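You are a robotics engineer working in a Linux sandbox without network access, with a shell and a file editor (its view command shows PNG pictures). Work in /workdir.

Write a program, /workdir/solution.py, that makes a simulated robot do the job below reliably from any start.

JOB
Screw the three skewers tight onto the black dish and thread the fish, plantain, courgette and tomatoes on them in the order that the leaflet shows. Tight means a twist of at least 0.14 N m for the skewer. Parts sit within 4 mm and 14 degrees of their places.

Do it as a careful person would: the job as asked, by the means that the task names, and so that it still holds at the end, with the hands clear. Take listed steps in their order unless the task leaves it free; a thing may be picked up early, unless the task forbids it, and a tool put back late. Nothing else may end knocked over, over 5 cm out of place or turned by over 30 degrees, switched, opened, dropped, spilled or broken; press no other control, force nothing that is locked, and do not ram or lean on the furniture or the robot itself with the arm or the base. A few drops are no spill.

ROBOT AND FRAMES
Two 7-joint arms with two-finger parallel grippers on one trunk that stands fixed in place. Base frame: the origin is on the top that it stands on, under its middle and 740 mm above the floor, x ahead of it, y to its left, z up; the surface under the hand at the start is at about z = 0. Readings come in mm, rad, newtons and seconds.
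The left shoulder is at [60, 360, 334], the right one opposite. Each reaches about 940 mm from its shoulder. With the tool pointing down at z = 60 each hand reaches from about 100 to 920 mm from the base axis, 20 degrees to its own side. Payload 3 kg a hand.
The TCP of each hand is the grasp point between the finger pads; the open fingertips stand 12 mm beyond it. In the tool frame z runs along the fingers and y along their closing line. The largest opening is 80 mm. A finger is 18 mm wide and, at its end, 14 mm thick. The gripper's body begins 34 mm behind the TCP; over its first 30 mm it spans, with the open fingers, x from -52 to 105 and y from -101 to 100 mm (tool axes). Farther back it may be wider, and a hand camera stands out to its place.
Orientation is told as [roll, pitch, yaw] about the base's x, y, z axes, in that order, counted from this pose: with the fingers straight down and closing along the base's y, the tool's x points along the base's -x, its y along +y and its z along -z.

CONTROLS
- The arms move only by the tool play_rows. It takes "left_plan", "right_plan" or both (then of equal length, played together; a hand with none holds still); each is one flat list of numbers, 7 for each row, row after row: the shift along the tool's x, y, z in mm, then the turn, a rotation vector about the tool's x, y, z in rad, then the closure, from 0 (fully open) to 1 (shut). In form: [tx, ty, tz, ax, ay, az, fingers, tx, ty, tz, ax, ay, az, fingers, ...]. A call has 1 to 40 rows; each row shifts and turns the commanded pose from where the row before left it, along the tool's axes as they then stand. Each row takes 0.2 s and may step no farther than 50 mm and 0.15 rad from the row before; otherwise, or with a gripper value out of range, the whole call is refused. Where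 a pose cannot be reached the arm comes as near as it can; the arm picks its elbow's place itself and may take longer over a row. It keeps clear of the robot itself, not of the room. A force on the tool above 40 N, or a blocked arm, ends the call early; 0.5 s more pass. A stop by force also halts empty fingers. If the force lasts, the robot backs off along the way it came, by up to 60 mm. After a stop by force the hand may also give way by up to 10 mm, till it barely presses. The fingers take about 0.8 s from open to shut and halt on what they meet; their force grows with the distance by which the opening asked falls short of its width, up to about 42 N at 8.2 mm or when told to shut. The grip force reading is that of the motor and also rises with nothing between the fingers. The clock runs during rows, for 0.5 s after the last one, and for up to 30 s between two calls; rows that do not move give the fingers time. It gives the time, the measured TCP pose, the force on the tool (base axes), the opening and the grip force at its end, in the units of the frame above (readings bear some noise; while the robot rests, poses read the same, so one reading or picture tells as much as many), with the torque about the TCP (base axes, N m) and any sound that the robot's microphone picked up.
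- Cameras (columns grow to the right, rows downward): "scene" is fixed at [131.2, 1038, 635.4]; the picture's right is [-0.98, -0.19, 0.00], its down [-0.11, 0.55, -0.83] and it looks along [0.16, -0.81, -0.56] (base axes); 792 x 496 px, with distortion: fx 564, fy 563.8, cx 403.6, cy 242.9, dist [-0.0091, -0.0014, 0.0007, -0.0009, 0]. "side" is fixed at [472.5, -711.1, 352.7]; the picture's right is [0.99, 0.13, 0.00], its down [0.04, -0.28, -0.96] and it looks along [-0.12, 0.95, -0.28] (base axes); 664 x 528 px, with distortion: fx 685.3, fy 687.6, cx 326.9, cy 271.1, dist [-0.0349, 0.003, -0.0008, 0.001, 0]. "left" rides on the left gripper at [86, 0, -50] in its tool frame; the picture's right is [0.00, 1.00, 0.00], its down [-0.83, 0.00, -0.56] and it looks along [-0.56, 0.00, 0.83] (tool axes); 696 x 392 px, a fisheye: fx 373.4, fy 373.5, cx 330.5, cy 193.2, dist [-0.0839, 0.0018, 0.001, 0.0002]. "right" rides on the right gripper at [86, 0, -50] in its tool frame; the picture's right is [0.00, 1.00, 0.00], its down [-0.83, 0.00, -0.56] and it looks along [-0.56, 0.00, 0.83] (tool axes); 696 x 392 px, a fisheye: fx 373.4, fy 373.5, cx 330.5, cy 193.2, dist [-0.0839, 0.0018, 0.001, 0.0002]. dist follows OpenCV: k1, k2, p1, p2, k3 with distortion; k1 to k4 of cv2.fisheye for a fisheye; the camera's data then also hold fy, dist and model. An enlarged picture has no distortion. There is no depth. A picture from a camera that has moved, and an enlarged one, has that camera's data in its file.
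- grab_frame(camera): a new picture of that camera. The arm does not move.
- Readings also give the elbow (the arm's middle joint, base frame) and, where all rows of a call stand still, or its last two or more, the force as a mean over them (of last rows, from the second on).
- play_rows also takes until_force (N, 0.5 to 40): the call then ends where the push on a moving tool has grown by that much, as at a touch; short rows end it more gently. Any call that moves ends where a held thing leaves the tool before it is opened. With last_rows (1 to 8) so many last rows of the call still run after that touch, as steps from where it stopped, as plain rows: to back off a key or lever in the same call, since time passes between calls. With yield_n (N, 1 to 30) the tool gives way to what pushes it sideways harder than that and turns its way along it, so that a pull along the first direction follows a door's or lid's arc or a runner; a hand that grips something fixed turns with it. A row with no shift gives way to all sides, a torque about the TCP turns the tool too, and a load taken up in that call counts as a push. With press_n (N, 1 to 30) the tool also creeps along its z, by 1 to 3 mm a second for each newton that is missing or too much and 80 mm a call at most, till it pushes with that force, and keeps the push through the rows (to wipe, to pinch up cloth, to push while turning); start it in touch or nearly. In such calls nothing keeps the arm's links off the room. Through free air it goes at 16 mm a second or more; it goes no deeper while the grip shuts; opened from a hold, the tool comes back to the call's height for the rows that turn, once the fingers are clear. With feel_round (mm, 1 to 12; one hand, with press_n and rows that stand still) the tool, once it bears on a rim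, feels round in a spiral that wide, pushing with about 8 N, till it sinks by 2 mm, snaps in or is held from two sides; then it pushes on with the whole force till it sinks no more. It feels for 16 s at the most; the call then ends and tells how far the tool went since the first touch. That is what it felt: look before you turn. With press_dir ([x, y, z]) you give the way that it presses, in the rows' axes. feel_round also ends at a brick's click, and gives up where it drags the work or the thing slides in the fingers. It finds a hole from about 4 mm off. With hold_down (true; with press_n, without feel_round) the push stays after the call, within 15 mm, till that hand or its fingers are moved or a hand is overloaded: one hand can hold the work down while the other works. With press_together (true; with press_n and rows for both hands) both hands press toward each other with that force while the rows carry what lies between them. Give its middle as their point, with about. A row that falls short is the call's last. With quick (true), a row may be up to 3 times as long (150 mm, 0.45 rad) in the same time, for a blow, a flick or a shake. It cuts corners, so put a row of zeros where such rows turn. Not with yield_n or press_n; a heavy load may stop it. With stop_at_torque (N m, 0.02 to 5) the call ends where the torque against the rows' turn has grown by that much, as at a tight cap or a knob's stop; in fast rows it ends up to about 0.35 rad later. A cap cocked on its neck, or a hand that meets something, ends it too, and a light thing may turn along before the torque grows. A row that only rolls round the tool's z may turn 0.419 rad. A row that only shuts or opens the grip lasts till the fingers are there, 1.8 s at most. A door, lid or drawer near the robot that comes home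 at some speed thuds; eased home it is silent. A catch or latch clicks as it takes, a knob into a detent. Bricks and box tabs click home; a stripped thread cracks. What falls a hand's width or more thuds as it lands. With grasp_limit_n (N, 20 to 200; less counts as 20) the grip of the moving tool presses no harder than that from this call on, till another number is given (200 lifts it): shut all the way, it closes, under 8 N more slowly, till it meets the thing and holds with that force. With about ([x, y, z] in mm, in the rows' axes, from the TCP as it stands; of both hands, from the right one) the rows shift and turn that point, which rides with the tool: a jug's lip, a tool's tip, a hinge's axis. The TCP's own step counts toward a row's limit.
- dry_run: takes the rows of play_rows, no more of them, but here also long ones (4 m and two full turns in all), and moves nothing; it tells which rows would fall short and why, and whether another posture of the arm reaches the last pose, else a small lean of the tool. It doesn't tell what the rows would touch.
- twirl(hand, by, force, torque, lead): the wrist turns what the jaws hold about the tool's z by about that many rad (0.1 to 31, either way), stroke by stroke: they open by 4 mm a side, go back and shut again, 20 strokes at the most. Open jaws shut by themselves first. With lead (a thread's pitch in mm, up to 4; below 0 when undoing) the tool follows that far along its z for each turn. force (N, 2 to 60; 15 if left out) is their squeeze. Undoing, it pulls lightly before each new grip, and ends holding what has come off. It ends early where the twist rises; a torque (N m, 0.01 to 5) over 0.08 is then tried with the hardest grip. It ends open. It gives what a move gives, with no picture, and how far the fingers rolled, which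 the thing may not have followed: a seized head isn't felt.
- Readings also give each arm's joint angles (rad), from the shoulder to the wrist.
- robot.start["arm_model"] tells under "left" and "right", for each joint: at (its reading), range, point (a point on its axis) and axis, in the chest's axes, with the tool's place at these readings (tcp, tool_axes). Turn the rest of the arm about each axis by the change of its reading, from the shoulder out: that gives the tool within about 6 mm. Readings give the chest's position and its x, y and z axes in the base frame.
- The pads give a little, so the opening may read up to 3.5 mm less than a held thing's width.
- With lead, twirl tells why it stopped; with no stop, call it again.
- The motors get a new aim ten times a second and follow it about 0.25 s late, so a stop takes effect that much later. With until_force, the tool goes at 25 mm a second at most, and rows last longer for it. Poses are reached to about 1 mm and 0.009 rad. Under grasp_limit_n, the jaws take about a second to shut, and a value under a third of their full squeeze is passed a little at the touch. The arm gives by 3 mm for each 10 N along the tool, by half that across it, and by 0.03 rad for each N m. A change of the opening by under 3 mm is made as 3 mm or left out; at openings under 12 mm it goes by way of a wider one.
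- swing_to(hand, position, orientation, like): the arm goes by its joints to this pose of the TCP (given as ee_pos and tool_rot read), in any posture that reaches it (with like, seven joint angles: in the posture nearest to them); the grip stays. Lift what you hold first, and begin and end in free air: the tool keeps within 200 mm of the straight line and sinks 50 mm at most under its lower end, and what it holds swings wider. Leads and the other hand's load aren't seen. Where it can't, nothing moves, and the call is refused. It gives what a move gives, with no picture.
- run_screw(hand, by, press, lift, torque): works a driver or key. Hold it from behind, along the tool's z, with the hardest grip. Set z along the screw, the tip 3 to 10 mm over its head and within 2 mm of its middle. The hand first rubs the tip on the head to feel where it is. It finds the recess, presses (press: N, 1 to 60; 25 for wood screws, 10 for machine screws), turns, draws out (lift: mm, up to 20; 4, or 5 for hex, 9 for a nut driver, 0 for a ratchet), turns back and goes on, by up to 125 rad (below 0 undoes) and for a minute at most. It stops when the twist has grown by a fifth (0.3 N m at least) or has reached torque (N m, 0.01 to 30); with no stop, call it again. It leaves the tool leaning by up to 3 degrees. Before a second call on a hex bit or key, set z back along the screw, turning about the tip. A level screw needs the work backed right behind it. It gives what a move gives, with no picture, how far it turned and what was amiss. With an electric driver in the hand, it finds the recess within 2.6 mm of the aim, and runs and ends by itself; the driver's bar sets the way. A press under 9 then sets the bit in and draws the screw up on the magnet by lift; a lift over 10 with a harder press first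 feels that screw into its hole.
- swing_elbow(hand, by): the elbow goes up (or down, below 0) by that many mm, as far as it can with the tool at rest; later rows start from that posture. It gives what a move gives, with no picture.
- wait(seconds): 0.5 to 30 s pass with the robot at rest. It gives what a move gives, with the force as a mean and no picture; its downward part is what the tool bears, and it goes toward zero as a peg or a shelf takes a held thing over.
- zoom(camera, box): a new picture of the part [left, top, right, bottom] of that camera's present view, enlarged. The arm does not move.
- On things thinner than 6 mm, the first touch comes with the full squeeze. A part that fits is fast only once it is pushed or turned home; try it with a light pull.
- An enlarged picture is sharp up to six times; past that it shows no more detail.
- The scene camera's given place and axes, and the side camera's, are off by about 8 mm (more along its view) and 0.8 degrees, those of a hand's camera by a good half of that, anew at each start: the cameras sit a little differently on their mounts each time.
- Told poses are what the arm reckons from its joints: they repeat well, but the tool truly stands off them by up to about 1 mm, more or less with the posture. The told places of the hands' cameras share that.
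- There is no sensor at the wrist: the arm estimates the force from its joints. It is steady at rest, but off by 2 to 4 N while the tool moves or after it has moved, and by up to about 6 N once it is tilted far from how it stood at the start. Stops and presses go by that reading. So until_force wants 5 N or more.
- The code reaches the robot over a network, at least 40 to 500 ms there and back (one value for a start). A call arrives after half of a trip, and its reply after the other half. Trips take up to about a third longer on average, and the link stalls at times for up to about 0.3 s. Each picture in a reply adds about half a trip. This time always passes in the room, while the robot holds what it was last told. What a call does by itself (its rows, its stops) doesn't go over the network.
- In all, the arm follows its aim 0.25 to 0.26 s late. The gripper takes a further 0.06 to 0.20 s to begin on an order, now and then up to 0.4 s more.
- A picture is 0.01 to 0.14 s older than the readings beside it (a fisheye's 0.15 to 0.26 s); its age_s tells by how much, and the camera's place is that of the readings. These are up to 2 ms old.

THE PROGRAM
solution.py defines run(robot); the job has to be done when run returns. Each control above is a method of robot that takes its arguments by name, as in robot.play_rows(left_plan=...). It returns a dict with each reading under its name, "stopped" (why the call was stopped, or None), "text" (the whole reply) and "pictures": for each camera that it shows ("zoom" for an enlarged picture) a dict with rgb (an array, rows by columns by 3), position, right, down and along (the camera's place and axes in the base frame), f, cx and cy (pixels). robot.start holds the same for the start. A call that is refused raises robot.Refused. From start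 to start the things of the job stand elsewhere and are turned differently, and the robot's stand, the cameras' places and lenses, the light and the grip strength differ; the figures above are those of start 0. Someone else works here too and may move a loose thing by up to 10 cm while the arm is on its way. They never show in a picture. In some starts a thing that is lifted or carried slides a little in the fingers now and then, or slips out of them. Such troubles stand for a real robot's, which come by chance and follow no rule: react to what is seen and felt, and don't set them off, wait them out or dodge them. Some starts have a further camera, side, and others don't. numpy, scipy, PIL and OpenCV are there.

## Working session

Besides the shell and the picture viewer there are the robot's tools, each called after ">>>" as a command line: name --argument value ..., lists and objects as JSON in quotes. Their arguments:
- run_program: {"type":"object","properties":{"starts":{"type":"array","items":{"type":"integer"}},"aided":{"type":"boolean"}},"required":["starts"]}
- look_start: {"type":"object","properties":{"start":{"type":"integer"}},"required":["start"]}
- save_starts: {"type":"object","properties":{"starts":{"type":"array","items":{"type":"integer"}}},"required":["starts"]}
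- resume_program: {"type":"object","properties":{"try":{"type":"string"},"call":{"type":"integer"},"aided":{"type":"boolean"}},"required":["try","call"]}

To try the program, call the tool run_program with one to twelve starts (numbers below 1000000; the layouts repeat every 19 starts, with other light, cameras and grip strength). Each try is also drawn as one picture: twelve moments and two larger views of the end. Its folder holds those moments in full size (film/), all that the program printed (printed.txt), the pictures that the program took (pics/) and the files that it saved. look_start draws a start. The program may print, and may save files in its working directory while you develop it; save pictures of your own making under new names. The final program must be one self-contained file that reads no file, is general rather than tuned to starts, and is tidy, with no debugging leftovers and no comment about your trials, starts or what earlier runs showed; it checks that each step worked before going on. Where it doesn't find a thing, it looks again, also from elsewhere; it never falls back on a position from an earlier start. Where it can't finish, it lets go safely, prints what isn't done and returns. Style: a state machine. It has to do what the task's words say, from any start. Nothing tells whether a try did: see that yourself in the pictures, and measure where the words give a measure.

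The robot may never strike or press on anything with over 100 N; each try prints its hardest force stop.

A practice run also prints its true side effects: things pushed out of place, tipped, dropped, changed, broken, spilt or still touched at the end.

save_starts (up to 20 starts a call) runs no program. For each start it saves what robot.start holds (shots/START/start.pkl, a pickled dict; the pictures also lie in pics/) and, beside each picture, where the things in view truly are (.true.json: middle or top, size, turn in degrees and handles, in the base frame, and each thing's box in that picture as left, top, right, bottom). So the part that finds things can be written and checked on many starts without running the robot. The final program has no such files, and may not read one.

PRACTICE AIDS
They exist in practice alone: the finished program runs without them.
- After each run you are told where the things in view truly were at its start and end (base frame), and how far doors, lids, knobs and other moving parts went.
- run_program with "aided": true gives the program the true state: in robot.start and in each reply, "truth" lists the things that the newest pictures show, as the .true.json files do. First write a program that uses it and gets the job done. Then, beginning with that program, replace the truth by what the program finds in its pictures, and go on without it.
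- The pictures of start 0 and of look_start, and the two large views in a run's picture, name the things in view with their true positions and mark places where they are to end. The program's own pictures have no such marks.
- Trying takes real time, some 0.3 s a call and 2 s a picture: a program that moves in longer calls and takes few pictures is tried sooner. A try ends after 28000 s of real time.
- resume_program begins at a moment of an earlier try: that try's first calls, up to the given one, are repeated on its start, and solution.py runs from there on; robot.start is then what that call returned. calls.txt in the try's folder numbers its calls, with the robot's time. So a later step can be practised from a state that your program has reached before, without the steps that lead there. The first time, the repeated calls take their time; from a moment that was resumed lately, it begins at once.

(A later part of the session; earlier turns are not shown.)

```bash
cd /workdir; cat src/00_head.txt; cat src/d_things.py
```

```text
"""Screws three skewers onto the black dish and threads the food on them as the leaflet shows.

Lengths are in mm, angles in rad, places in the robot's base frame. Things are found by their
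colours in the hand cameras' pictures, and measured by fitting their shapes to their outlines.
"""
from c_view import *


def ring(radius, z):
    return np.column_stack([radius * np.cos(AROUND), radius * np.sin(AROUND), np.full(len(AROUND), z)])


def barrel(*levels):
    """A body that is the same upside down, from (radius, z) of its upper half."""
    return np.vstack([ring(radius, side * z) for radius, z in levels for side in (1, -1)])


class Kind:
    """A sort of food. Its hole runs along its own z; skin or a corner marks its own -y."""

    def __init__(self, name, height, body, seed, face=None, corners=0):
        self.name, self.height, self.body = name, height, body
        self.seed, self.face, self.corners = seed, face, corners
        self.reach = np.linalg.norm(body, axis=1).max()


SQUARE = 18.35 - 1.73 * np.cos(4 * AROUND) + 0.2 * np.cos(8 * AROUND)
PENTAGON = 19.6 + 0.65 * np.cos(5 * (AROUND + np.pi / 2))
BALL = [(15.9 * np.cos(a), 17.0 * np.sin(a)) for a in np.linspace(0.07, 0.965, 7)]
FISH = Kind("fish", 25, barrel((SQUARE, 11), (SQUARE - 0.8, 12.5)), "pink", corners=4)
PLANTAIN = Kind("plantain", 21, barrel((PENTAGON, 9.5), (PENTAGON - 1, 10.5)), "orange", PENTAGON - 1.2, 5)
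COURGETTE = Kind("courgette", 17, barrel((20.9, 7.5), (20, 8.5)), "pale", 19.8)
TOMATO = Kind("tomato", 28, barrel(*BALL), "tomato")
SKEWER = Kind("skewer", 0, ring(12, -1), "grey")  # seen by the top of its nut
KINDS = (FISH, PLANTAIN, COURGETTE, TOMATO)
NUT_HEIGHT = 18.5
TEETH = 18  # round a nut
SOFT = (FISH, TOMATO)  # the jaws' least firm grip, of 20 N, would dent these
DIMMEST = {FISH: 0.3, SKEWER: 0.6}  # of its brightest part: these two have nearly the black dish's hue


def fit(misfit, start, spread, widths=(4, 3, 2, 1.5, 1, 0.7, 0.7, 0.7)):
    """The numbers, within about their spread of the start, that leave the least misfit."""
    start, spread = np.array(start, float), np.array(spread, float)
    x = start.copy()
    for width in widths:
        errors = misfit(x)
        J = np.column_stack([misfit(x + step) - errors for step in np.diag(spread * 0.02)]) / 0.02
        weighted = J.T / (1 + (errors / width) ** 2) / width**2
        pull = weighted @ errors + (x - start) / spread
        x -= spread * np.linalg.solve(weighted @ J + np.eye(len(x)), pull)
    return x


def agreement(errors):
    """From 0 to 1: the share of the errors that are well under a millimetre."""
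    return np.mean(1 / (1 + (errors / 0.8) ** 2))


def disc(size):
    size = int(size) // 2 * 2 + 1
    return cv2.getStructuringElement(cv2.MORPH_ELLIPSE, (size, size))


def patches(mask, thinnest):
    """The labels, areas and middles of a mask's patches, without what is thinner than given."""
    mask = cv2.morphologyEx(mask.astype(np.uint8), cv2.MORPH_OPEN, disc(max(thinnest, 3)))
    _, labels, stats, middles = cv2.connectedComponentsWithStats(mask)
    return labels, stats[1:, cv2.CC_STAT_AREA], middles[1:]


def seeds(view, kind):
    """The mask that gives away a kind in a wide view. Grey that borders on flesh is a fish's skin, not a nut."""
    mask = view.masks[kind.seed] & view.open
    if kind not in (FISH, SKEWER):
        return mask
    flesh, wood = (patches(view.masks[name], size)[0] > 0 for name, size in (("pink", 3), ("orange", 11)))
    flesh = ndimage.binary_dilation(flesh, iterations=2) & ~cv2.dilate(np.uint8(wood), disc(25)).astype(bool)
    labels, areas, _ = patches(view.masks["grey"] & view.open, 3)
    rims = ndimage.grey_dilation(labels, 3) * (labels == 0)
    bordering = 1 + np.flatnonzero(ndimage.mean(flesh, rims, 1 + np.arange(len(areas))) > 0.2)
    skin = ndimage.binary_dilation(np.isin(labels, bordering))
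    return mask | skin if kind is FISH else mask & ~skin


def lumps(patch, scale, kind):
    """The middles of the things of this kind that a patch can be, where up to three may touch."""
    thinnest = {SKEWER: 8, TOMATO: 5}.get(kind, 12)
    labels, areas, _ = patches(patch if kind is SKEWER else ndimage.binary_fill_holes(patch), thinnest * scale)
    for label, area in enumerate(areas / scale**2, 1):
        pixels = np.float32(np.argwhere(labels == label)[:, ::-1])
        for count in (n for n in (1, 2, 3) if (190 if n == 1 else 1.3 * kind.reach**2) < area / n < 5 * kind.reach**2):
            rounds = cv2.TERM_CRITERIA_MAX_ITER, 20, 0
            _, nearest, middles = cv2.kmeans(pixels, count, None, rounds, 3, cv2.KMEANS_PP_CENTERS)
            if np.linalg.norm(pixels - middles[nearest[:, 0]], axis=1).max() < (kind.reach + 7) * scale:
                yield from middles
                break


class Glimpse:
    """What one view shows of a piece: its outline, its cut face and its hole."""

    def __init__(self, view, kind, near, within=9):
        self.view, self.kind, self.sight = view, kind, unit(near - view.eye)
        scale = view.scale(near)
        inside = view.circle(near, kind.reach + within) & view.open
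        trusted = cv2.erode(inside.astype(np.uint8), disc(5)) > 0
        if kind in DIMMEST and inside.any():
            light = view.rgb[..., 0] * (view.masks[kind.name] & inside)
            inside &= light > DIMMEST[kind] * np.percentile(light[inside], 95)
        seed = patches(view.masks[kind.seed] & inside, 2.5 * scale)[0] > 0
        labels = patches(view.masks[kind.name] & inside, 1.5 * scale)[0]
        patch = solid(np.isin(labels, labels[seed & (labels > 0)]), 7 * scale)
        self.outline = Outline(view, patch, trusted)
        self.found = patch.sum() > (120 if kind is SKEWER else 250) * scale**2 and len(self.outline.pixels) > 40
        self.face = self.hole = None
        if not self.found:
            return
        if kind in (FISH, TOMATO):
            self.hole = self.find_hole(patch, scale)
        elif kind.face is not None and seed.sum() > 300 * scale**2:
            self.face = Outline(view, solid(seed, 7 * scale), trusted)

    def find_hole(self, patch, scale):
        red = cv2.GaussianBlur(self.view.rgb[..., 0].astype(np.float32), (0, 0), 0.6 * scale)
        lid = cv2.morphologyEx(red * patch, cv2.MORPH_CLOSE, np.ones((int(11 * scale) // 2 * 2 + 1,) * 2))
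        depth = (1 - red / (lid + 1)) * cv2.erode(patch.astype(np.uint8), disc(3 * scale))
        if depth.max() < 0.4:
            return None
        labels = ndimage.label(depth > 0.7 * depth.max())[0]
        pixel = ndimage.center_of_mass(labels == labels.flat[depth.argmax()])[::-1]
        return self.view.axes @ self.view.local_rays(pixel)[0]

    def misfit(self, centre, axes):
        kind, sight = self.kind, self.view.eye - centre
        errors = [self.outline.misfit(kind.body @ axes.T + centre)]
        side = 1 if sight @ axes[:, 2] > 0 else -1
        if self.face:
            errors.append(self.face.misfit(ring(kind.face, side * kind.height / 2) @ axes.T + centre))
        if self.hole is not None:
            mouth = side * (kind.height / 2 - 3) * axes[:, 2]
            errors.append(np.repeat(np.cross(mouth - sight, self.hole) * 0.4, 12))
        return np.concatenate(errors)


def crossing(lines):
    """The point nearest to some lines, each given by a point and a direction."""
    across = [np.eye(3) - np.outer(way, way) for _, way in lines]
    return np.linalg.solve(sum(across), sum(a @ point for a, (point, _) in zip(across, lines)))


def adjusted(glimpses, centre, axes, shifts, turns=()):
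    """The pose that fits best, and how well, given the ways in which it may be shifted and turned and how far."""
    if not all(glimpse.found for glimpse in glimpses):
        return centre, axes, 0.0
    ways = np.array([np.r_[shift, 0, 0, 0] for shift in shifts] + [np.r_[0, 0, 0, way] for way in turns])

    def pose(x):
        change = x @ ways
        return centre + change[:3], from_rotvec(change[3:]) @ axes

    def misfit(x):
        return np.concatenate([glimpse.misfit(*pose(x)) for glimpse in glimpses])

    x = fit(misfit, np.zeros(len(ways)), np.ones(len(ways)))
    return *pose(x), agreement(misfit(x))


def fit_piece(glimpses):
    """A piece's centre and axes from two or more glimpses, and how well they agree."""
    kind = glimpses[0].kind
    middle = crossing([(g.view.eye, g.view.axes @ g.outline.facing[:, 2]) for g in glimpses])
    spins = np.arange(4) * np.pi / 2 / kind.corners if kind.corners else [0]
    tilts = [(0, 0)] + [(tilt, way) for tilt in (0.45, 1.0, np.pi / 2) for way in AROUND[::4]]
    trials = [turn("z", way) @ turn("y", tilt) @ turn("z", spin) for tilt, way in tilts for spin in spins]
    trials.sort(key=lambda axes: sum(np.log1p((g.misfit(middle, axes) / 2) ** 2).sum() for g in glimpses))
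    fits = [adjusted(glimpses, middle, axes, 5 * np.eye(3), 0.3 * np.eye(3)) for axes in trials[:4]]
    centre, axes, quality = max(fits, key=lambda found: found[2])
    return centre, axes if axes[2, 2] > 0 else axes @ turn("y", np.pi), quality


def rod_showing(view, nuts, ways):
    """For each guess of a nut's middle and its rod's way: how much of the rod shows as a thin grey stripe."""
    points = nuts[:, None] + ways[:, None] * np.linspace(24, 128, 14)[:, None]
    aside = np.cross(ways, nuts - view.eye)
    aside = 5.5 * aside[:, None] / np.linalg.norm(aside, axis=1)[:, None, None]
    colours = np.log(cv2.GaussianBlur(view.rgb.astype(np.float32), (0, 0), 1) + 10) * view.open[..., None]
    left, middle, right = (
        cv2.remap(colours, np.float32(view.pixels(points + side * aside)).reshape(len(nuts), -1, 2), None, 1)
        for side in (-1, 0, 1)
    )
    stripe = np.clip(((middle - left) * (middle - right)).sum(axis=2), 0, None) ** 0.5
    metal = view.sample(view.masks["metal"], points).reshape(stripe.shape)
    return (np.tanh(stripe / 0.3) * (0.3 + 0.7 * metal)).mean(axis=1)


def fit_lying(views, nut):
    """The pose of a skewer that lies with its nut near a point, and how well its rod shows there."""
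    random = np.random.default_rng(0)
    guesses = random.normal([*nut, 0, -0.05], [2, 2, 2, 9, 0.15], (12000, 5))
    for _ in range(7):
        yaw, pitch = guesses[:, 3:].T
        ways = np.column_stack([np.cos(yaw) * np.cos(pitch), np.sin(yaw) * np.cos(pitch), np.sin(pitch)])
        showing = np.array([rod_showing(view, guesses[:, :3], ways) for view in views])
        best = np.argsort(((guesses[:, :3] - nut) ** 2).sum(axis=1) / 800 - showing.mean(axis=0))[:20]
        found, quality = guesses[best[0]], showing[:, best[0]].min()
        guesses = np.repeat(guesses[best], 60, axis=0) + random.normal(0, [0.6, 0.6, 0.6, 0.006, 0.012], (1200, 5))
    axes = turn("z", found[3]) @ turn("y", np.pi / 2 - found[4])
    return found[:3] + NUT_HEIGHT / 2 * axes[:, 2], axes, quality


def fit_skewer(glimpses):
    """The pose of a skewer that stands or lies, and how well the glimpses agree."""
    nut = crossing([(g.view.eye, g.sight) for g in glimpses])
    standing = adjusted(glimpses, nut, np.eye(3), 5 * np.eye(3))
    views = [g.view.wide for g in glimpses]
    if standing[2] > 0.55 or rod_showing(views[-1], nut[None], UP[None]) > 0.6:
        return standing
    return fit_lying(views, nut - 6 * UP)  # what shows of a lying nut is its lit upper side


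def skin_sides(views, centre, axes):
    """A fish chunk's axes, turned in each way that may bring its skin to its own -y."""
    side = np.array([(x, -16.8, z) for x in np.linspace(-9, 9, 7) for z in np.linspace(-7, 7, 5)])
    unseen = []
    for turned in (axes @ turn("z", angle) for angle in AROUND[::10]):
        facing = [-turned[:, 1] @ unit(view.eye - centre + 17 * turned[:, 1]) for view in views]
        view = views[np.argmax(facing)]
        if max(facing) < 0.2:
            unseen.append(turned)
        elif view.sample(view.masks["flesh"], centre + side @ turned.T).mean() < 0.4:
            return [turned]
    return unseen or [axes]


def askew(view, kind, centre, axes):
    """By how much a piece with corners is turned from these axes, going by the straight edges of its upper face."""
    half = 180 // kind.corners
    side = kind.body[:, 1].max() + np.arange(-5, 2.6, 0.5)[:, None] + 1j * np.linspace(-8, 8, 17)
    flat = np.exp(1j * np.radians(np.arange(360) + 90 - half))[:, None, None] * side
    points = centre + np.stack([flat.real, flat.imag, np.full(flat.shape, kind.height / 2)], axis=-1) @ axes.T
    colours = np.log(cv2.GaussianBlur(view.rgb.astype(np.float32), (0, 0), 0.4 * view.scale(centre)) + 15)
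    samples = cv2.remap(colours, np.float32(view.pixels(points)).reshape(360, -1, 2), None, cv2.INTER_LINEAR)
    steps = np.linalg.norm(np.diff(samples.reshape(*flat.shape, 3), axis=1), axis=3)
    edges = np.sqrt(steps).mean(axis=2).max(axis=1)
    return np.radians(edges.reshape(kind.corners, -1).sum(axis=0).argmax() - half)


def knurl(view, near):
    """The phases of a nut's teeth, in each sixth of some circles round its rim."""
    centre = adjusted([Glimpse(view, SKEWER, near)], near, np.eye(3), 2 * np.eye(3)[:2])[0]
    angles = np.linspace(0, 2 * np.pi, 10 * TEETH, endpoint=False)
    rim = np.column_stack([np.cos(angles), np.sin(angles), 0 * angles])
    u, v = view.pixels([centre - UP + radius * rim for radius in np.linspace(11, 12.6, 9)]).T
    light = ndimage.map_coordinates(view.rgb[..., 1].astype(float), [v, u], order=1).reshape(9, -1)
    return np.angle((light * np.exp(1j * TEETH * angles)).reshape(9, 6, -1).sum(axis=2))
```

```bash
cd /workdir; cat src/h_job.py
```

```text
from g_plan import *

# The leaflet's three skewers, from the one farthest from the dish's tab, each from the bottom up.
RECIPES = (
    (PLANTAIN, FISH, COURGETTE, TOMATO),
    (COURGETTE, TOMATO, PLANTAIN, FISH),
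    (FISH, COURGETTE, TOMATO, PLANTAIN),
)
MOST_TROUBLES = 14
NUT_GRIP = 32  # N; from 12 N on, the fingers slip round the nut only at a twist above 0.14 N m
THREAD_ANGLE = 19.6  # a little more than the thread's three turns
MOST_ASKEW = np.radians(9)
SURVEY_POSES = ((480, 403, 42), (480, 420, 12), (160, 420, 12), (160, 403, 42))  # y, x, lean
CALIBRATION_POSES = (  # yaw from the arm's own direction, lean, sideways shift
    (0, 34, 130),
    (0, 34, -130),
    (0, 5, 0),
    (90, 15, 0),
    (150, 5, 0),
    (-90, 15, 0),
    (-150, 5, 0),
    (60, 45, 0),
    (-60, 45, 0),
    (0, 55, 0),
    (0, 45, 70),
)


class Job:
    """The state machine. Each state does one step, checks it and gives the next state."""

    def __init__(self, robot):
        self.robot = robot
        self.arms = [Arm(robot, "left"), Arm(robot, "right")]
        for arm, other in (self.arms, self.arms[::-1]):
            arm.bounds = robot_bounds(other)
        self.scene = Scene(RECIPES)
        self.post = self.thing = self.held = self.descent = None
        self.lifted = False
        self.surveys = self.troubles = self.misses = 0

    def run(self, state):
        while state:
            try:
                state = state()
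            except (Trouble, self.robot.Refused, np.linalg.LinAlgError, cv2.error) as trouble:
                print(f"{state.__name__}: {trouble}")
                self.troubles += 1
                state = self.recover if self.troubles < MOST_TROUBLES + 6 else self.report

    # Getting about

    def use(self, arm):
        """Makes this the working arm, with the other one out of its way."""
        for other in self.arms:
            if other is not arm:
                self.park(other)
        self.arm = arm

    def park(self, arm):
        if not arm.parked:
            self.arm = arm
            if not any(self.go(*pose) for pose in arm.parking):
                raise Trouble(f"the {arm.side} arm has no way aside")
            arm.parked = True

    def go(self, p, R):
        """Brings the working hand to a pose in free air; False where there is no way."""
        arm, boxes = self.arm, hand_boxes(80)
        goal = arm.joints.posture(p, R)
        if goal is None:
            return False
        if self.held:
            load = self.held.balls()[:, :3]
            boxes = np.r_[boxes, [[load.min(axis=0) - 5, load.max(axis=0) + 5]]]
        arm.rise(cruise(self.held))
        for stops in routes(arm, self.scene.obstacles(self.held and self.thing), goal, boxes):
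            if all(arm.swing(*arm.joints.forward(q)[:2], q) for q in stops[:-1]):
                return arm.swing(p, R, goal)
        return False

    def begin(self, descents):
        """Brings a hand to the top of the first of these descents that it can get to."""
        tried = []
        for descent in (descent for descent in descents if tried.count(descent.arm) < 8):
            arm = descent.arm
            self.use(arm)
            if not self.held:
                arm.open(descent.opening)
            if self.go(descent.top, descent.R) and arm.can_pass([descent.ready, descent.p]):
                self.descent = descent
                return True
            tried.append(arm)
        return False

    def with_either_arm(self, descents, without):
        """The usable descents of the working arm, and then those of the other."""
        for arm in sorted(self.arms, key=lambda arm: arm is not self.arm):
            yield from usable(descents(arm), self.scene.obstacles(without))

    def lower(self, below=0.0, step=4, force=8):
        """Goes to the end of the descent, or so far below; gives by how much something stopped the hand."""
        descent = self.descent
        end = descent.p - below * UP
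        stopped = self.arm.feel(end, descent.R, step, until_force=force)
        return np.linalg.norm(self.arm.pose()[0] - end) if stopped else 0.0

    def withdraw(self):
        """Goes back up the way that the hand came down."""
        arm, descent = self.arm, self.descent
        if descent and arm.aim[0][2] < descent.ready[2] - 2:
            way = unit(descent.ready - descent.p)
            arm.move(arm.aim[0] + way * (descent.ready[2] - arm.aim[0][2]) / way[2], arm.aim[1], 12)
        self.descent = None
        arm.rise(cruise(self.held))

    def release(self, opening):
        self.arm.open(opening)
        self.held = None
        self.withdraw()

    def holds(self, held):
        """Whether the fingers have such a thing; a soft one may lie between them with next to no force."""
        arm, breadth = self.arm, held.breadth()
        if held.kind in SOFT and arm.read("gripper_force") < 0.8 and arm.read("opening") < breadth + 3.3:
            view, (p, R) = arm.picture(), arm.pose()
            return view.masks[held.kind.seed][view.circle(p + R @ held.centre, 17)].mean() > 0.08
        return arm.read("gripper_force") > 0.7 and 0.7 * breadth - 1 < arm.read("opening") < breadth + 7

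    def held_pose(self):
        p, R = self.arm.pose()
        return p + R @ self.held.centre, R @ self.held.axes

    def look(self, target, earlier, wish=None):
        """A wide view of the target, along another sight than the earlier ones."""
        for p, R in look_poses(self.arm, around(self.scene.obstacles(), target, 250), target, earlier, wish):
            if self.go(p, R):
                earlier.append(R @ CAMERA_SIGHT)
                return self.arm.picture()
        raise Trouble("there is no place to look from")

    def check_dish(self, view):
        """Measures the dish anew; False where it is not as it was, and had to be looked for."""
        scene, swell = self.scene, self.arm.swell
        hiding = [post.balls(scene.dish) for post in scene.posts]
        if self.held:
            hiding.append(Thing(self.held.kind, *self.held_pose()).balls())
        dish, quality = scene.dish.refitted([view.without(hiding)], swell, 10)
        if quality > 0.4 and np.linalg.norm(dish.stud(0, 0) - scene.dish.stud(0, 0)) < 8:
            scene.dish = dish
            return True
        self.withdraw()
        self.troubles += 0.5
        sights, views = [], []
        for _ in range(4):
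            views.append(self.look(dish.stud(1, 15), sights))
            dish, quality = (scene.find_dish(views, swell) or dish).refitted(views, swell, 10)
            if quality > 0.5 and len(views) > 1:
                scene.dish = dish
                return False
        raise Trouble("the dish is not to be seen")

    # States: getting to know the table

    def start(self):
        for arm in self.arms:
            p, R = arm.aim
            arm.feel(np.r_[p[:2], max(p[2], 400)], R, 35)
        return self.survey

    def survey(self):
        """Maps the table and lists the things on it, from somewhere else each time."""
        if self.troubles >= MOST_TROUBLES:
            return self.finish
        scene, views = self.scene, {}
        aside = (0, 1, -1)[self.surveys % 3]
        self.surveys += 1
        self.thing = None
        for arm in sorted(self.arms, key=lambda arm: arm is not self.arm):
            self.use(arm)
            arm.open(80)
            poses = [([x, arm.outward * y + 90 * aside, 430.0], np.radians(lean)) for y, x, lean in SURVEY_POSES]
            views[arm] = [arm.picture() for p, lean in poses if self.go(np.array(p), hand_axes(0.3 * aside, lean))]
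        every = [view for some in views.values() for view in some]
        scene.map_table(every)
        dish = scene.find_dish(every)
        if dish is None:
            raise Trouble("the dish is not to be seen")
        scene.dish = dish
        for arm in sorted(self.arms, key=lambda arm: arm is not self.arm):
            if not arm.mount.any():
                self.calibrate(arm, views[arm])
        scene.map_table(every)
        scene.find_things(every)
        return self.choose

    def calibrate(self, arm, surveyed):
        """Measures how a hand's camera sits on its mount, from the dish's outline in many views."""
        self.use(arm)
        dish, views = self.scene.dish, []
        target = dish.stud(1, 15)
        ahead = np.arctan2(*(target - arm.joints.shoulder)[1::-1])
        for yaw, lean, shift in CALIBRATION_POSES:
            R = hand_axes(ahead + np.radians(yaw), np.radians(lean))
            if len(views) < 6 and self.go(viewpoint(target, R, shift), R):
                views.append(arm.picture())
        near = [view for view in surveyed if np.linalg.norm((view.eye - target)[:2]) < 330]
        outlines = dish.outlines(views + near, 28)

        def misfit(x):
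            for outline in outlines:
                outline.view.place(x[3:9])
            return np.concatenate([Dish(*x[:3]).misfit(outline, x[9]) for outline in outlines])

        if len(outlines) < 4:
            raise Trouble("too few views show the dish")
        spread = [10, 10, 0.1, 3, 3, 3, 0.005, 0.005, 0.005, 0.3]
        either_way = [np.r_[dish.numbers + [0, 0, half_turn], np.zeros(6), -0.6] for half_turn in (0, np.pi)]
        x = max((fit(misfit, start, spread) for start in either_way), key=lambda x: agreement(misfit(x)))
        if agreement(misfit(x)) < 0.55:
            raise Trouble("the views of the dish do not agree")
        self.scene.dish, arm.mount, arm.swell = Dish(*x[:3]), x[3:9], x[9]
        for view in surveyed:
            view.place(arm.mount)

    def choose(self):
        """Picks the next step: first the skewers, then the food layer by layer."""
        posts = self.scene.posts
        layer = min(post.threaded for post in posts)
        self.thing, self.lifted, self.misses = None, False, 0
        self.post = self.next_post()
        if layer == len(RECIPES[0]) or self.troubles >= MOST_TROUBLES:
            return self.finish
        if not any(post.has_skewer for post in posts):
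            for thing in filter(self.cornered, self.scene.loose):
                self.use(self.arms[int(thing.centre[1] < 0)])
                return self.move_aside(thing)
        if self.post is None:
            wanted = [(post, post.recipe[layer]) for post in posts if post.threaded == layer]
        elif self.post.has_skewer:
            return self.tighten if self.post.screwed else self.screw
        else:
            wanted = [(self.post, SKEWER)]
        things = [(post, thing) for post, kind in wanted for thing in self.scene.loose if thing.kind is kind]
        if not things:
            raise Trouble(f"no {wanted[0][1].name} is to be seen")
        arm, self.post, self.thing = min(((arm, *pair) for arm in self.arms for pair in things), key=self.effort)
        self.use(arm)
        return self.locate

    def cornered(self, thing):
        """Whether the finished skewers would bar the way to a piece that has not been tried yet."""
        scene = self.scene
        studs = [scene.dish.stud(post.index, 0) for post in scene.posts]
        if thing.kind is SKEWER or thing.failures or distance.cdist(studs, [thing.centre]).min() > 230:
            return False
        obstacles = np.vstack([scene.furniture, scene.dish.balls(), *(column(*stud[:2], 145, 21) for stud in studs)])
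        piece = Thing(thing.kind, [*thing.centre[:2], scene.ground(thing.centre) + thing.kind.height / 2], np.eye(3))
        return not any(any(usable(grasps(arm, piece), obstacles)) for arm in self.arms)

    def move_aside(self, thing):
        self.post, self.thing = None, thing
        thing.failures += 0.5
        return self.locate

    def next_post(self):
        """The post to work on, in an order that leaves a way to every nut; if it can be, the middle one first."""
        posts = [post for post in self.scene.posts if not post.tight]
        posts.sort(key=lambda post: (not post.has_skewer, post.index != 1))
        if len(posts) > 1 and not posts[0].has_skewer:
            for order in itertools.permutations(posts):
                if all(self.nut_in_reach(post, order[:i]) for i, post in enumerate(order)):
                    return order[0]
        return posts[0] if posts else None

    def nut_in_reach(self, post, standing):
        dish = self.scene.dish
        skewers = [Thing(SKEWER, dish.stud(other.index, NUT_TOP)).balls() for other in standing]
        obstacles = np.vstack([self.scene.obstacles(post), *skewers])
        return any(any(usable(nut_grasps(arm, dish, post), obstacles)) for arm in self.arms)

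    def effort(self, option):
        arm, post, thing = option
        places = np.array([thing.centre, self.scene.dish.stud(post.index, 0)])
        reach = np.linalg.norm((places - arm.joints.shoulder)[:, :2], axis=1)
        strain = np.maximum(350 - reach, 0) / 150 + np.maximum(reach - 620, 0) / 60
        in_the_way = np.linalg.norm(thing.centre - self.scene.dish.stud(1, 0)) < 140
        return strain.sum() + 0.5 * (arm is not self.arm) + thing.failures - 2 * in_the_way

    # States: fetching a thing

    def locate(self):
        if self.troubles >= MOST_TROUBLES:
            return self.finish
        self.measure(self.thing)
        return self.pick

    def measure(self, thing):
        """Finds a loose thing's pose by looking at it from two or more sides."""
        glimpses, sights, wish = [], [], None
        self.arm.open(80)
        for _ in range(6):
            wide, before = self.look(thing.centre, sights, wish), thing.centre
            place = self.scene.follow(wide).get(thing, thing.centre)
            if thing.centre is not before:
                glimpses = []
            glimpse = self.scene.glimpse(self.arm.enlarged(wide, place, 45), thing, place, 12)
            glimpses += [glimpse] * int(glimpse.found)
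            if len(sights) > len(glimpses) + 2:
                break
            if len(glimpses) < 2:
                continue
            centre, axes, quality = self.scene.resting_pose(glimpses)
            if quality < 0.55:
                glimpses = glimpses[-1:]
                continue
            turned = skin_sides([g.view for g in glimpses], centre, axes) if thing.kind is FISH else [axes]
            thing.centre, thing.axes = centre, turned[0]
            if len(turned) == 1 or len(glimpses) > 3:
                return
            wish = unit(sum(-axes[:, 1] * [1, 1, 0] for axes in turned[:2]) + 0.01 * turned[0][:, 1] * [-1, -1, 0])
        self.scene.unconfirmed.append(thing)
        raise Trouble(f"the {thing.kind.name} is not where it was")

    def to_post(self, arm, held):
        """The usable descents that bring a held thing onto its post; one that is only moved aside has no post."""
        descents = deliveries(arm, held, self.scene.dish, self.post) if self.post else []
        return usable(descents, self.scene.obstacles(self.post, self.thing))

    def to_stand(self, arm, held):
        """Those that stand it upright on the bare table, where it can be taken anew."""
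< truncated lines 333-346 >
...d), (fingertip_grasps, onward[1:])):
            passes = {arm: list(itertools.tee(usable(manner(arm, self.thing), obstacles), 3)) for arm in arms}
            for ways, arm in itertools.product(goals, arms):
                for grasp in passes[arm].pop():
                    held = grasp.held
                    shape = held.axes if held.kind is FISH else held.axes[:, 2]
                    key = ways, arm, tuple(shape.round(1).ravel()), held.centre.round(-1).sum()
                    if key not in verdicts:
                        verdicts[key] = any(ways(arm, held))
                    if verdicts[key]:
                        yield grasp

    def pick(self):
        """Takes the thing, after a last look from close by."""
        thing = self.thing
        if not self.begin(self.good_grasps()):
            return self.make_room
        arm, grasp = self.arm, self.descent
        arm.move(grasp.ready, grasp.R)
        centre, quality = thing.centre, 1.0
        if not (thing.kind is SKEWER and thing.lies()):
            glimpse = self.scene.glimpse(arm.picture(), thing, thing.centre, 9)
            centre, _, quality = adjusted([glimpse], thing.centre, thing.axes, 3 * np.eye(3)[:2])
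        if quality < 0.4 or np.linalg.norm(centre - thing.centre) > 4:
            self.withdraw()
            thing.failures += 0.5
            self.troubles += 0.25
            return self.locate
        shift = (centre - thing.centre) / 2
        thing.centre, grasp.p = thing.centre + shift, grasp.p + shift
        if self.lower(step=5) > 3:
            return self.miss
        arm.grip(grasp.held)
        if not self.holds(grasp.held):
            return self.miss
        if thing.kind is SKEWER and not thing.lies() and self.scene.boards[0].covers(thing.centre):
            self.scene.pegs.append(balls([*thing.centre[:2], PEG_TOP - 4], 4))
        self.held, self.lifted = grasp.held, True
        self.held.centre += (grasp.p - arm.pose()[0]) @ grasp.R * [1, 0, 1]
        self.withdraw()
        return self.carry

    def miss(self):
        """Backs off from a grasp that failed, so as to try another."""
        print(f"pick: the fingers did not get the {self.thing.kind.name}")
        self.thing.missed.append(self.descent.R[:, 1])
        self.thing.failures += 0.5
        self.troubles += 0.5
        self.release(self.descent.opening)
        return self.locate

    def make_room(self):
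        """Where the hand has no way to a thing or a post: measures the things round it, then moves one aside."""
        goal = self.thing or self.post
        near = self.scene.neighbours(goal.balls() if self.thing else goal.balls(self.scene.dish))
        unmeasured = [thing for thing in near if thing.axes is None]
        for thing in unmeasured:
            self.measure(thing)
        if unmeasured:
            return self.pick if self.thing else self.choose
        print(f"make_room: there is no way to the {self.thing.kind.name if self.thing else 'skewer'}")
        goal.failures += 3
        self.troubles += 0.5
        if not near or goal.failures < 6:
            return self.choose
        return self.move_aside(min(near, key=lambda thing: thing.failures))

    def carry(self):
        """Brings the held thing over its post, or sets it down where this grip will not do."""
        self.check_hold()
        return self.align if self.begin(self.to_post(self.arm, self.held)) else self.set_down

    def check_hold(self):
        if not self.holds(self.held):
            raise Trouble(f"the {self.held.kind.name} has slipped out of the fingers")

    def slide(self):
        """How far the held piece shows to have slid in the fingers, across the camera's sight."""
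        wide, (centre, axes), R = self.arm.picture(), self.held_pose(), self.arm.pose()[1]
        across = unit(np.cross(centre - wide.eye, R[:, 1]))
        found = adjusted([Glimpse(wide, self.held.kind, centre, 14)], centre, axes, [4 * across, R[:, 1]])[0]
        return (found - centre) @ across

    def find_nut(self, wide):
        """Measures where the held skewer's nut hangs; its rod may have slid down or turned in the fingers."""
        (centre, axes), (p, R), held = self.held_pose(), self.arm.pose(), self.held
        glimpse = Glimpse(self.arm.enlarged(wide, centre, 45), SKEWER, centre, 18)
        aside = [4 * np.cross(R[:, 1], axes[:, 2]), R[:, 1]]
        found, _, quality = adjusted([glimpse], centre, axes, [*aside, 4 * axes[:, 2]])
        if (centre - found) @ axes[:, 2] < 3:
            found, _, quality = adjusted([glimpse], centre, axes, aside)
        if quality > 0.6:
            found = (found - p) @ R
            angle = np.arctan2(*found[::2]) - np.arctan2(*held.centre[::2])
            held.centre, held.axes = found, turn("y", angle * (abs(angle) > 0.045)) @ held.axes

    def align(self):
        """Measures the dish and the held thing, and brings the two into line."""
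        arm = self.arm
        for _ in range(4):
            wide = arm.picture()
            self.check_hold()
            if not self.check_dish(wide):
                return self.carry
            self.scene.follow(wide, self.thing)
            if self.held.kind is SKEWER:
                self.find_nut(wide)
            p, R = arm.aim
            options = deliveries(arm, self.held, self.scene.dish, self.post)
            descent = max(options, key=lambda option: np.trace(option.R @ R.T), default=None)
            if descent is None or not descent.possible(self.scene.obstacles(self.post, self.thing)):
                self.withdraw()
                self.troubles += 0.5
                return self.carry
            self.descent = descent
            if np.linalg.norm((descent.ready - p)[:2]) > 15:
                arm.rise(descent.top[2])
                arm.move(descent.top, descent.R)
            arm.move(descent.ready, descent.R, 25)
            if np.linalg.norm(descent.ready - p) < 5:
                return self.seat if self.held.kind is SKEWER else self.thread
        raise Trouble(f"the {self.held.kind.name} does not come into line")

    def set_down(self):
        """Puts the held thing on the table."""
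        self.withdraw()
        self.check_hold()
        if not any(self.begin(ways(self.arm, self.held)) for ways in (self.to_stand, self.to_table)):
            raise Trouble(f"there is no room for the {self.held.kind.name}")
        descent = self.descent
        self.arm.move(descent.ready, descent.R)
        self.lower(below=8 if self.held.kind is SKEWER else 2, step=2, force=6)
        if "blocked" in (self.arm.reading["stopped"] or ""):
            self.scene.bare &= np.linalg.norm(FLOOR - descent.p[:2], axis=2) > 60
            raise Trouble("the arm is blocked short of the table")
        self.thing.centre, self.thing.axes = self.held_pose()[0], None
        self.troubles += 0.25
        self.release(descent.opening + 10)
        return self.choose

    # States: fitting a thing

    def seat(self):
        """Sets the skewer's nut over the stud."""
        arm, highest = self.arm, NUT_TOP + 8
        self.lower(below=1, step=2, force=6)
        if self.held_pose()[0][2] > highest:
            felt = arm.feel(*arm.aim, press_n=6, feel_round=4, press_dir=(-UP @ arm.aim[1]).tolist())
            highest += 6 * ("held from two sides" in (felt or ""))
        self.check_hold()
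        if self.held_pose()[0][2] > highest:
            raise Trouble("the nut does not go over the stud")
        self.scene.put_on(self.post, self.thing)
        self.held = self.thing = None
        if arm.aim[1][2, 2] > -0.998:
            self.release(40)
        return self.screw

    def screw(self):
        """Spins the skewer down its thread till it stops."""
        if not self.descent:
            if not self.reach_post(rod_grasps):
                return self.make_room
            if not 2.5 < self.arm.shut(200) < 12:
                raise Trouble("the fingers did not get the skewer")
        left, stopped = THREAD_ANGLE, None
        while left > 1 and not stopped:
            rolled, stopped = self.arm.twirl(left)
            left -= max(rolled, 3)
        if stopped and not ("too hard" in stopped or "twist" in stopped):
            raise Trouble(stopped)
        self.post.screwed = True
        self.release(26)
        return self.tighten

    def reach_post(self, ways):
        """Brings open fingers round the post's skewer or its top piece; False where there is no way."""
        scene, post = self.scene, self.post
        if not self.begin(self.with_either_arm(lambda arm: ways(arm, scene.dish, post), self.thing or post)):
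            return False
        arm, descent, before = self.arm, self.descent, scene.dish.stud(post.index, 0)
        if not self.check_dish(arm.picture()):
            return self.reach_post(ways)
        shift = scene.dish.stud(post.index, 0) - before
        descent.p = descent.p + shift
        arm.move(descent.top + shift, descent.R)
        if self.lower(step=6) > 3:
            raise Trouble("something stopped the hand short of the skewer")
        return True

    def tighten(self):
        """Turns the nut, stroke by stroke, till its teeth show that it stands while the firm grip slips round it."""
        if not self.reach_post(nut_grasps):
            return self.make_room
        arm, post, teeth = self.arm, self.post, []
        (p, R), nut = arm.aim, self.scene.dish.stud(post.index, NUT_TOP)
        for stroke in range(7):
            if not 18 < arm.shut(NUT_GRIP) < 31 or arm.read("gripper_force") < 12:
                raise Trouble("the fingers did not get the nut")
            arm.move(p, self.descent.turned, 20)
            arm.open(34)
            arm.move(p, R)
            if stroke:
                teeth.append(knurl(arm.enlarged(arm.picture(), nut, 22), nut))
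            post.tight = len(teeth) > 1 and np.cos(teeth[-1] - teeth[-2]).mean() > 0.4
            if post.tight:
                break
        self.withdraw()
        post.screwed = post.tight
        self.troubles += 2 * (not post.tight)
        return self.choose

    def mouth(self):
        """The place of the lower end of the held piece's hole."""
        centre, axes = self.held_pose()
        return centre - self.held.kind.height / 2 * axes[:, 2]

    def thread(self):
        """Lowers the piece over the skewer's tip, feeling round for its hole if need be, and lets it slide down."""
        arm, kind, R = self.arm, self.held.kind, self.descent.R
        above = self.scene.dish.stud(self.post.index, TIP + 8)
        aside = [3.5 * turn("z", np.radians(way)) @ np.cross(UP, R[:, 1]) for way in (0, 180, 60, 240, 120, 300)]
        before = self.slide() if kind is TOMATO else 0.0
        for offset in [0 * UP, *aside]:
            for _ in range(3):
                shift = above + offset - self.mouth()
                if np.linalg.norm(shift) > 0.7:
                    arm.nudge(shift)
            start = arm.aim[0]
            stopped = arm.feel(start - 19 * UP, R, 1.2, until_force=6)
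            if self.mouth()[2] < TIP - 4:
                break
            arm.rise(start[2])
        else:
            print(f"thread: the {kind.name} does not go over the tip")
            return self.set_down
        self.check_hold()
        if kind is TOMATO and abs(self.slide() - before) > 2.5:
            print("thread: the tip has pushed the tomato aside")
            return self.set_down
        if not stopped:
            arm.feel(np.r_[start[:2], self.descent.p[2]], R, 3, until_force=6)
        self.release(self.descent.opening)
        return self.inspect

    def inspect(self):
        """Looks whether the thing has come to rest where it belongs."""
        post, kind, dish = self.post, self.thing.kind, self.scene.dish
        height = NUT_TOP + 3 if kind is SKEWER else post.level(post.threaded) + kind.height / 2
        place, sights = dish.stud(post.index, height), []
        wide = self.arm.picture()
        for looks in range(3):
            if looks or not wide.sample(wide.open, place + ring(16, 0)).all():
                wide = self.look(place, sights)
            close = self.arm.enlarged(wide, place, 45)
            post.askew = askew(close, kind, place, dish.axes) if kind.corners else 0.0
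            glimpse = self.scene.glimpse(close, self.thing, place, 14)
            centre, _, quality = adjusted([glimpse], place, turn("z", post.askew) @ dish.axes, np.diag([1, 1, 8]))
            if quality > (0.5 if kind is SKEWER else 0.3) and np.linalg.norm(centre - place) < 8:
                if abs(post.askew) > MOST_ASKEW and self.misses < 6:
                    return self.straighten
                post.crooked += [kind.name] * int(abs(post.askew) > np.radians(14))
                self.scene.put_on(post, self.thing)
                return self.choose
        print(f"inspect: the {kind.name} is not on its post")
        self.troubles += 0.25
        return self.survey

    def straighten(self):
        """Turns a piece on its skewer till it faces as the leaflet shows."""
        self.misses += 1
        if self.reach_post(top_piece_grasps):
            arm, (p, R), axis = self.arm, self.arm.aim, self.scene.dish.stud(self.post.index, 0)
            arm.grip(self.descent.held)
            arm.move(axis + self.descent.turned @ R.T @ (p - axis), self.descent.turned, 12)
            arm.open(self.descent.opening)
            arm.move(p, R)
            self.withdraw()
        return self.inspect

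    # States: mishaps and the end

    def recover(self):
        """Backs off, and goes on with what the hand still holds or else takes stock."""
        arm = self.arm
        arm.call("wait", seconds=0.5)
        if self.thing:
            self.thing.failures += 1
        if self.held and self.holds(self.held):
            self.withdraw()
            self.misses += 1
            return self.carry if self.misses % 3 and self.troubles < MOST_TROUBLES else self.set_down
        self.release(max(arm.read("opening") + 8 * (self.held is not None or arm.read("gripper_force") > 1), 30))
        lifted, self.lifted = self.lifted, False
        return self.inspect if lifted and self.thing and self.post else self.survey

    def finish(self):
        for arm in sorted(self.arms, key=lambda arm: arm is not self.arm):
            self.park(arm)
        return self.report

    def report(self):
        for post in self.scene.posts:
            missing = [kind.name for kind in post.recipe[post.threaded :]]
            if not post.tight:
                print(f"Not done: skewer {post.index + 1} is not screwed tight.")
            if missing:
                print(f"Not done: skewer {post.index + 1} lacks {', '.join(missing)}.")
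            for name in post.crooked:
                print(f"Not done: the {name} on skewer {post.index + 1} is not turned as the leaflet shows.")


def run(robot):
    job = Job(robot)
    job.run(job.start)
```

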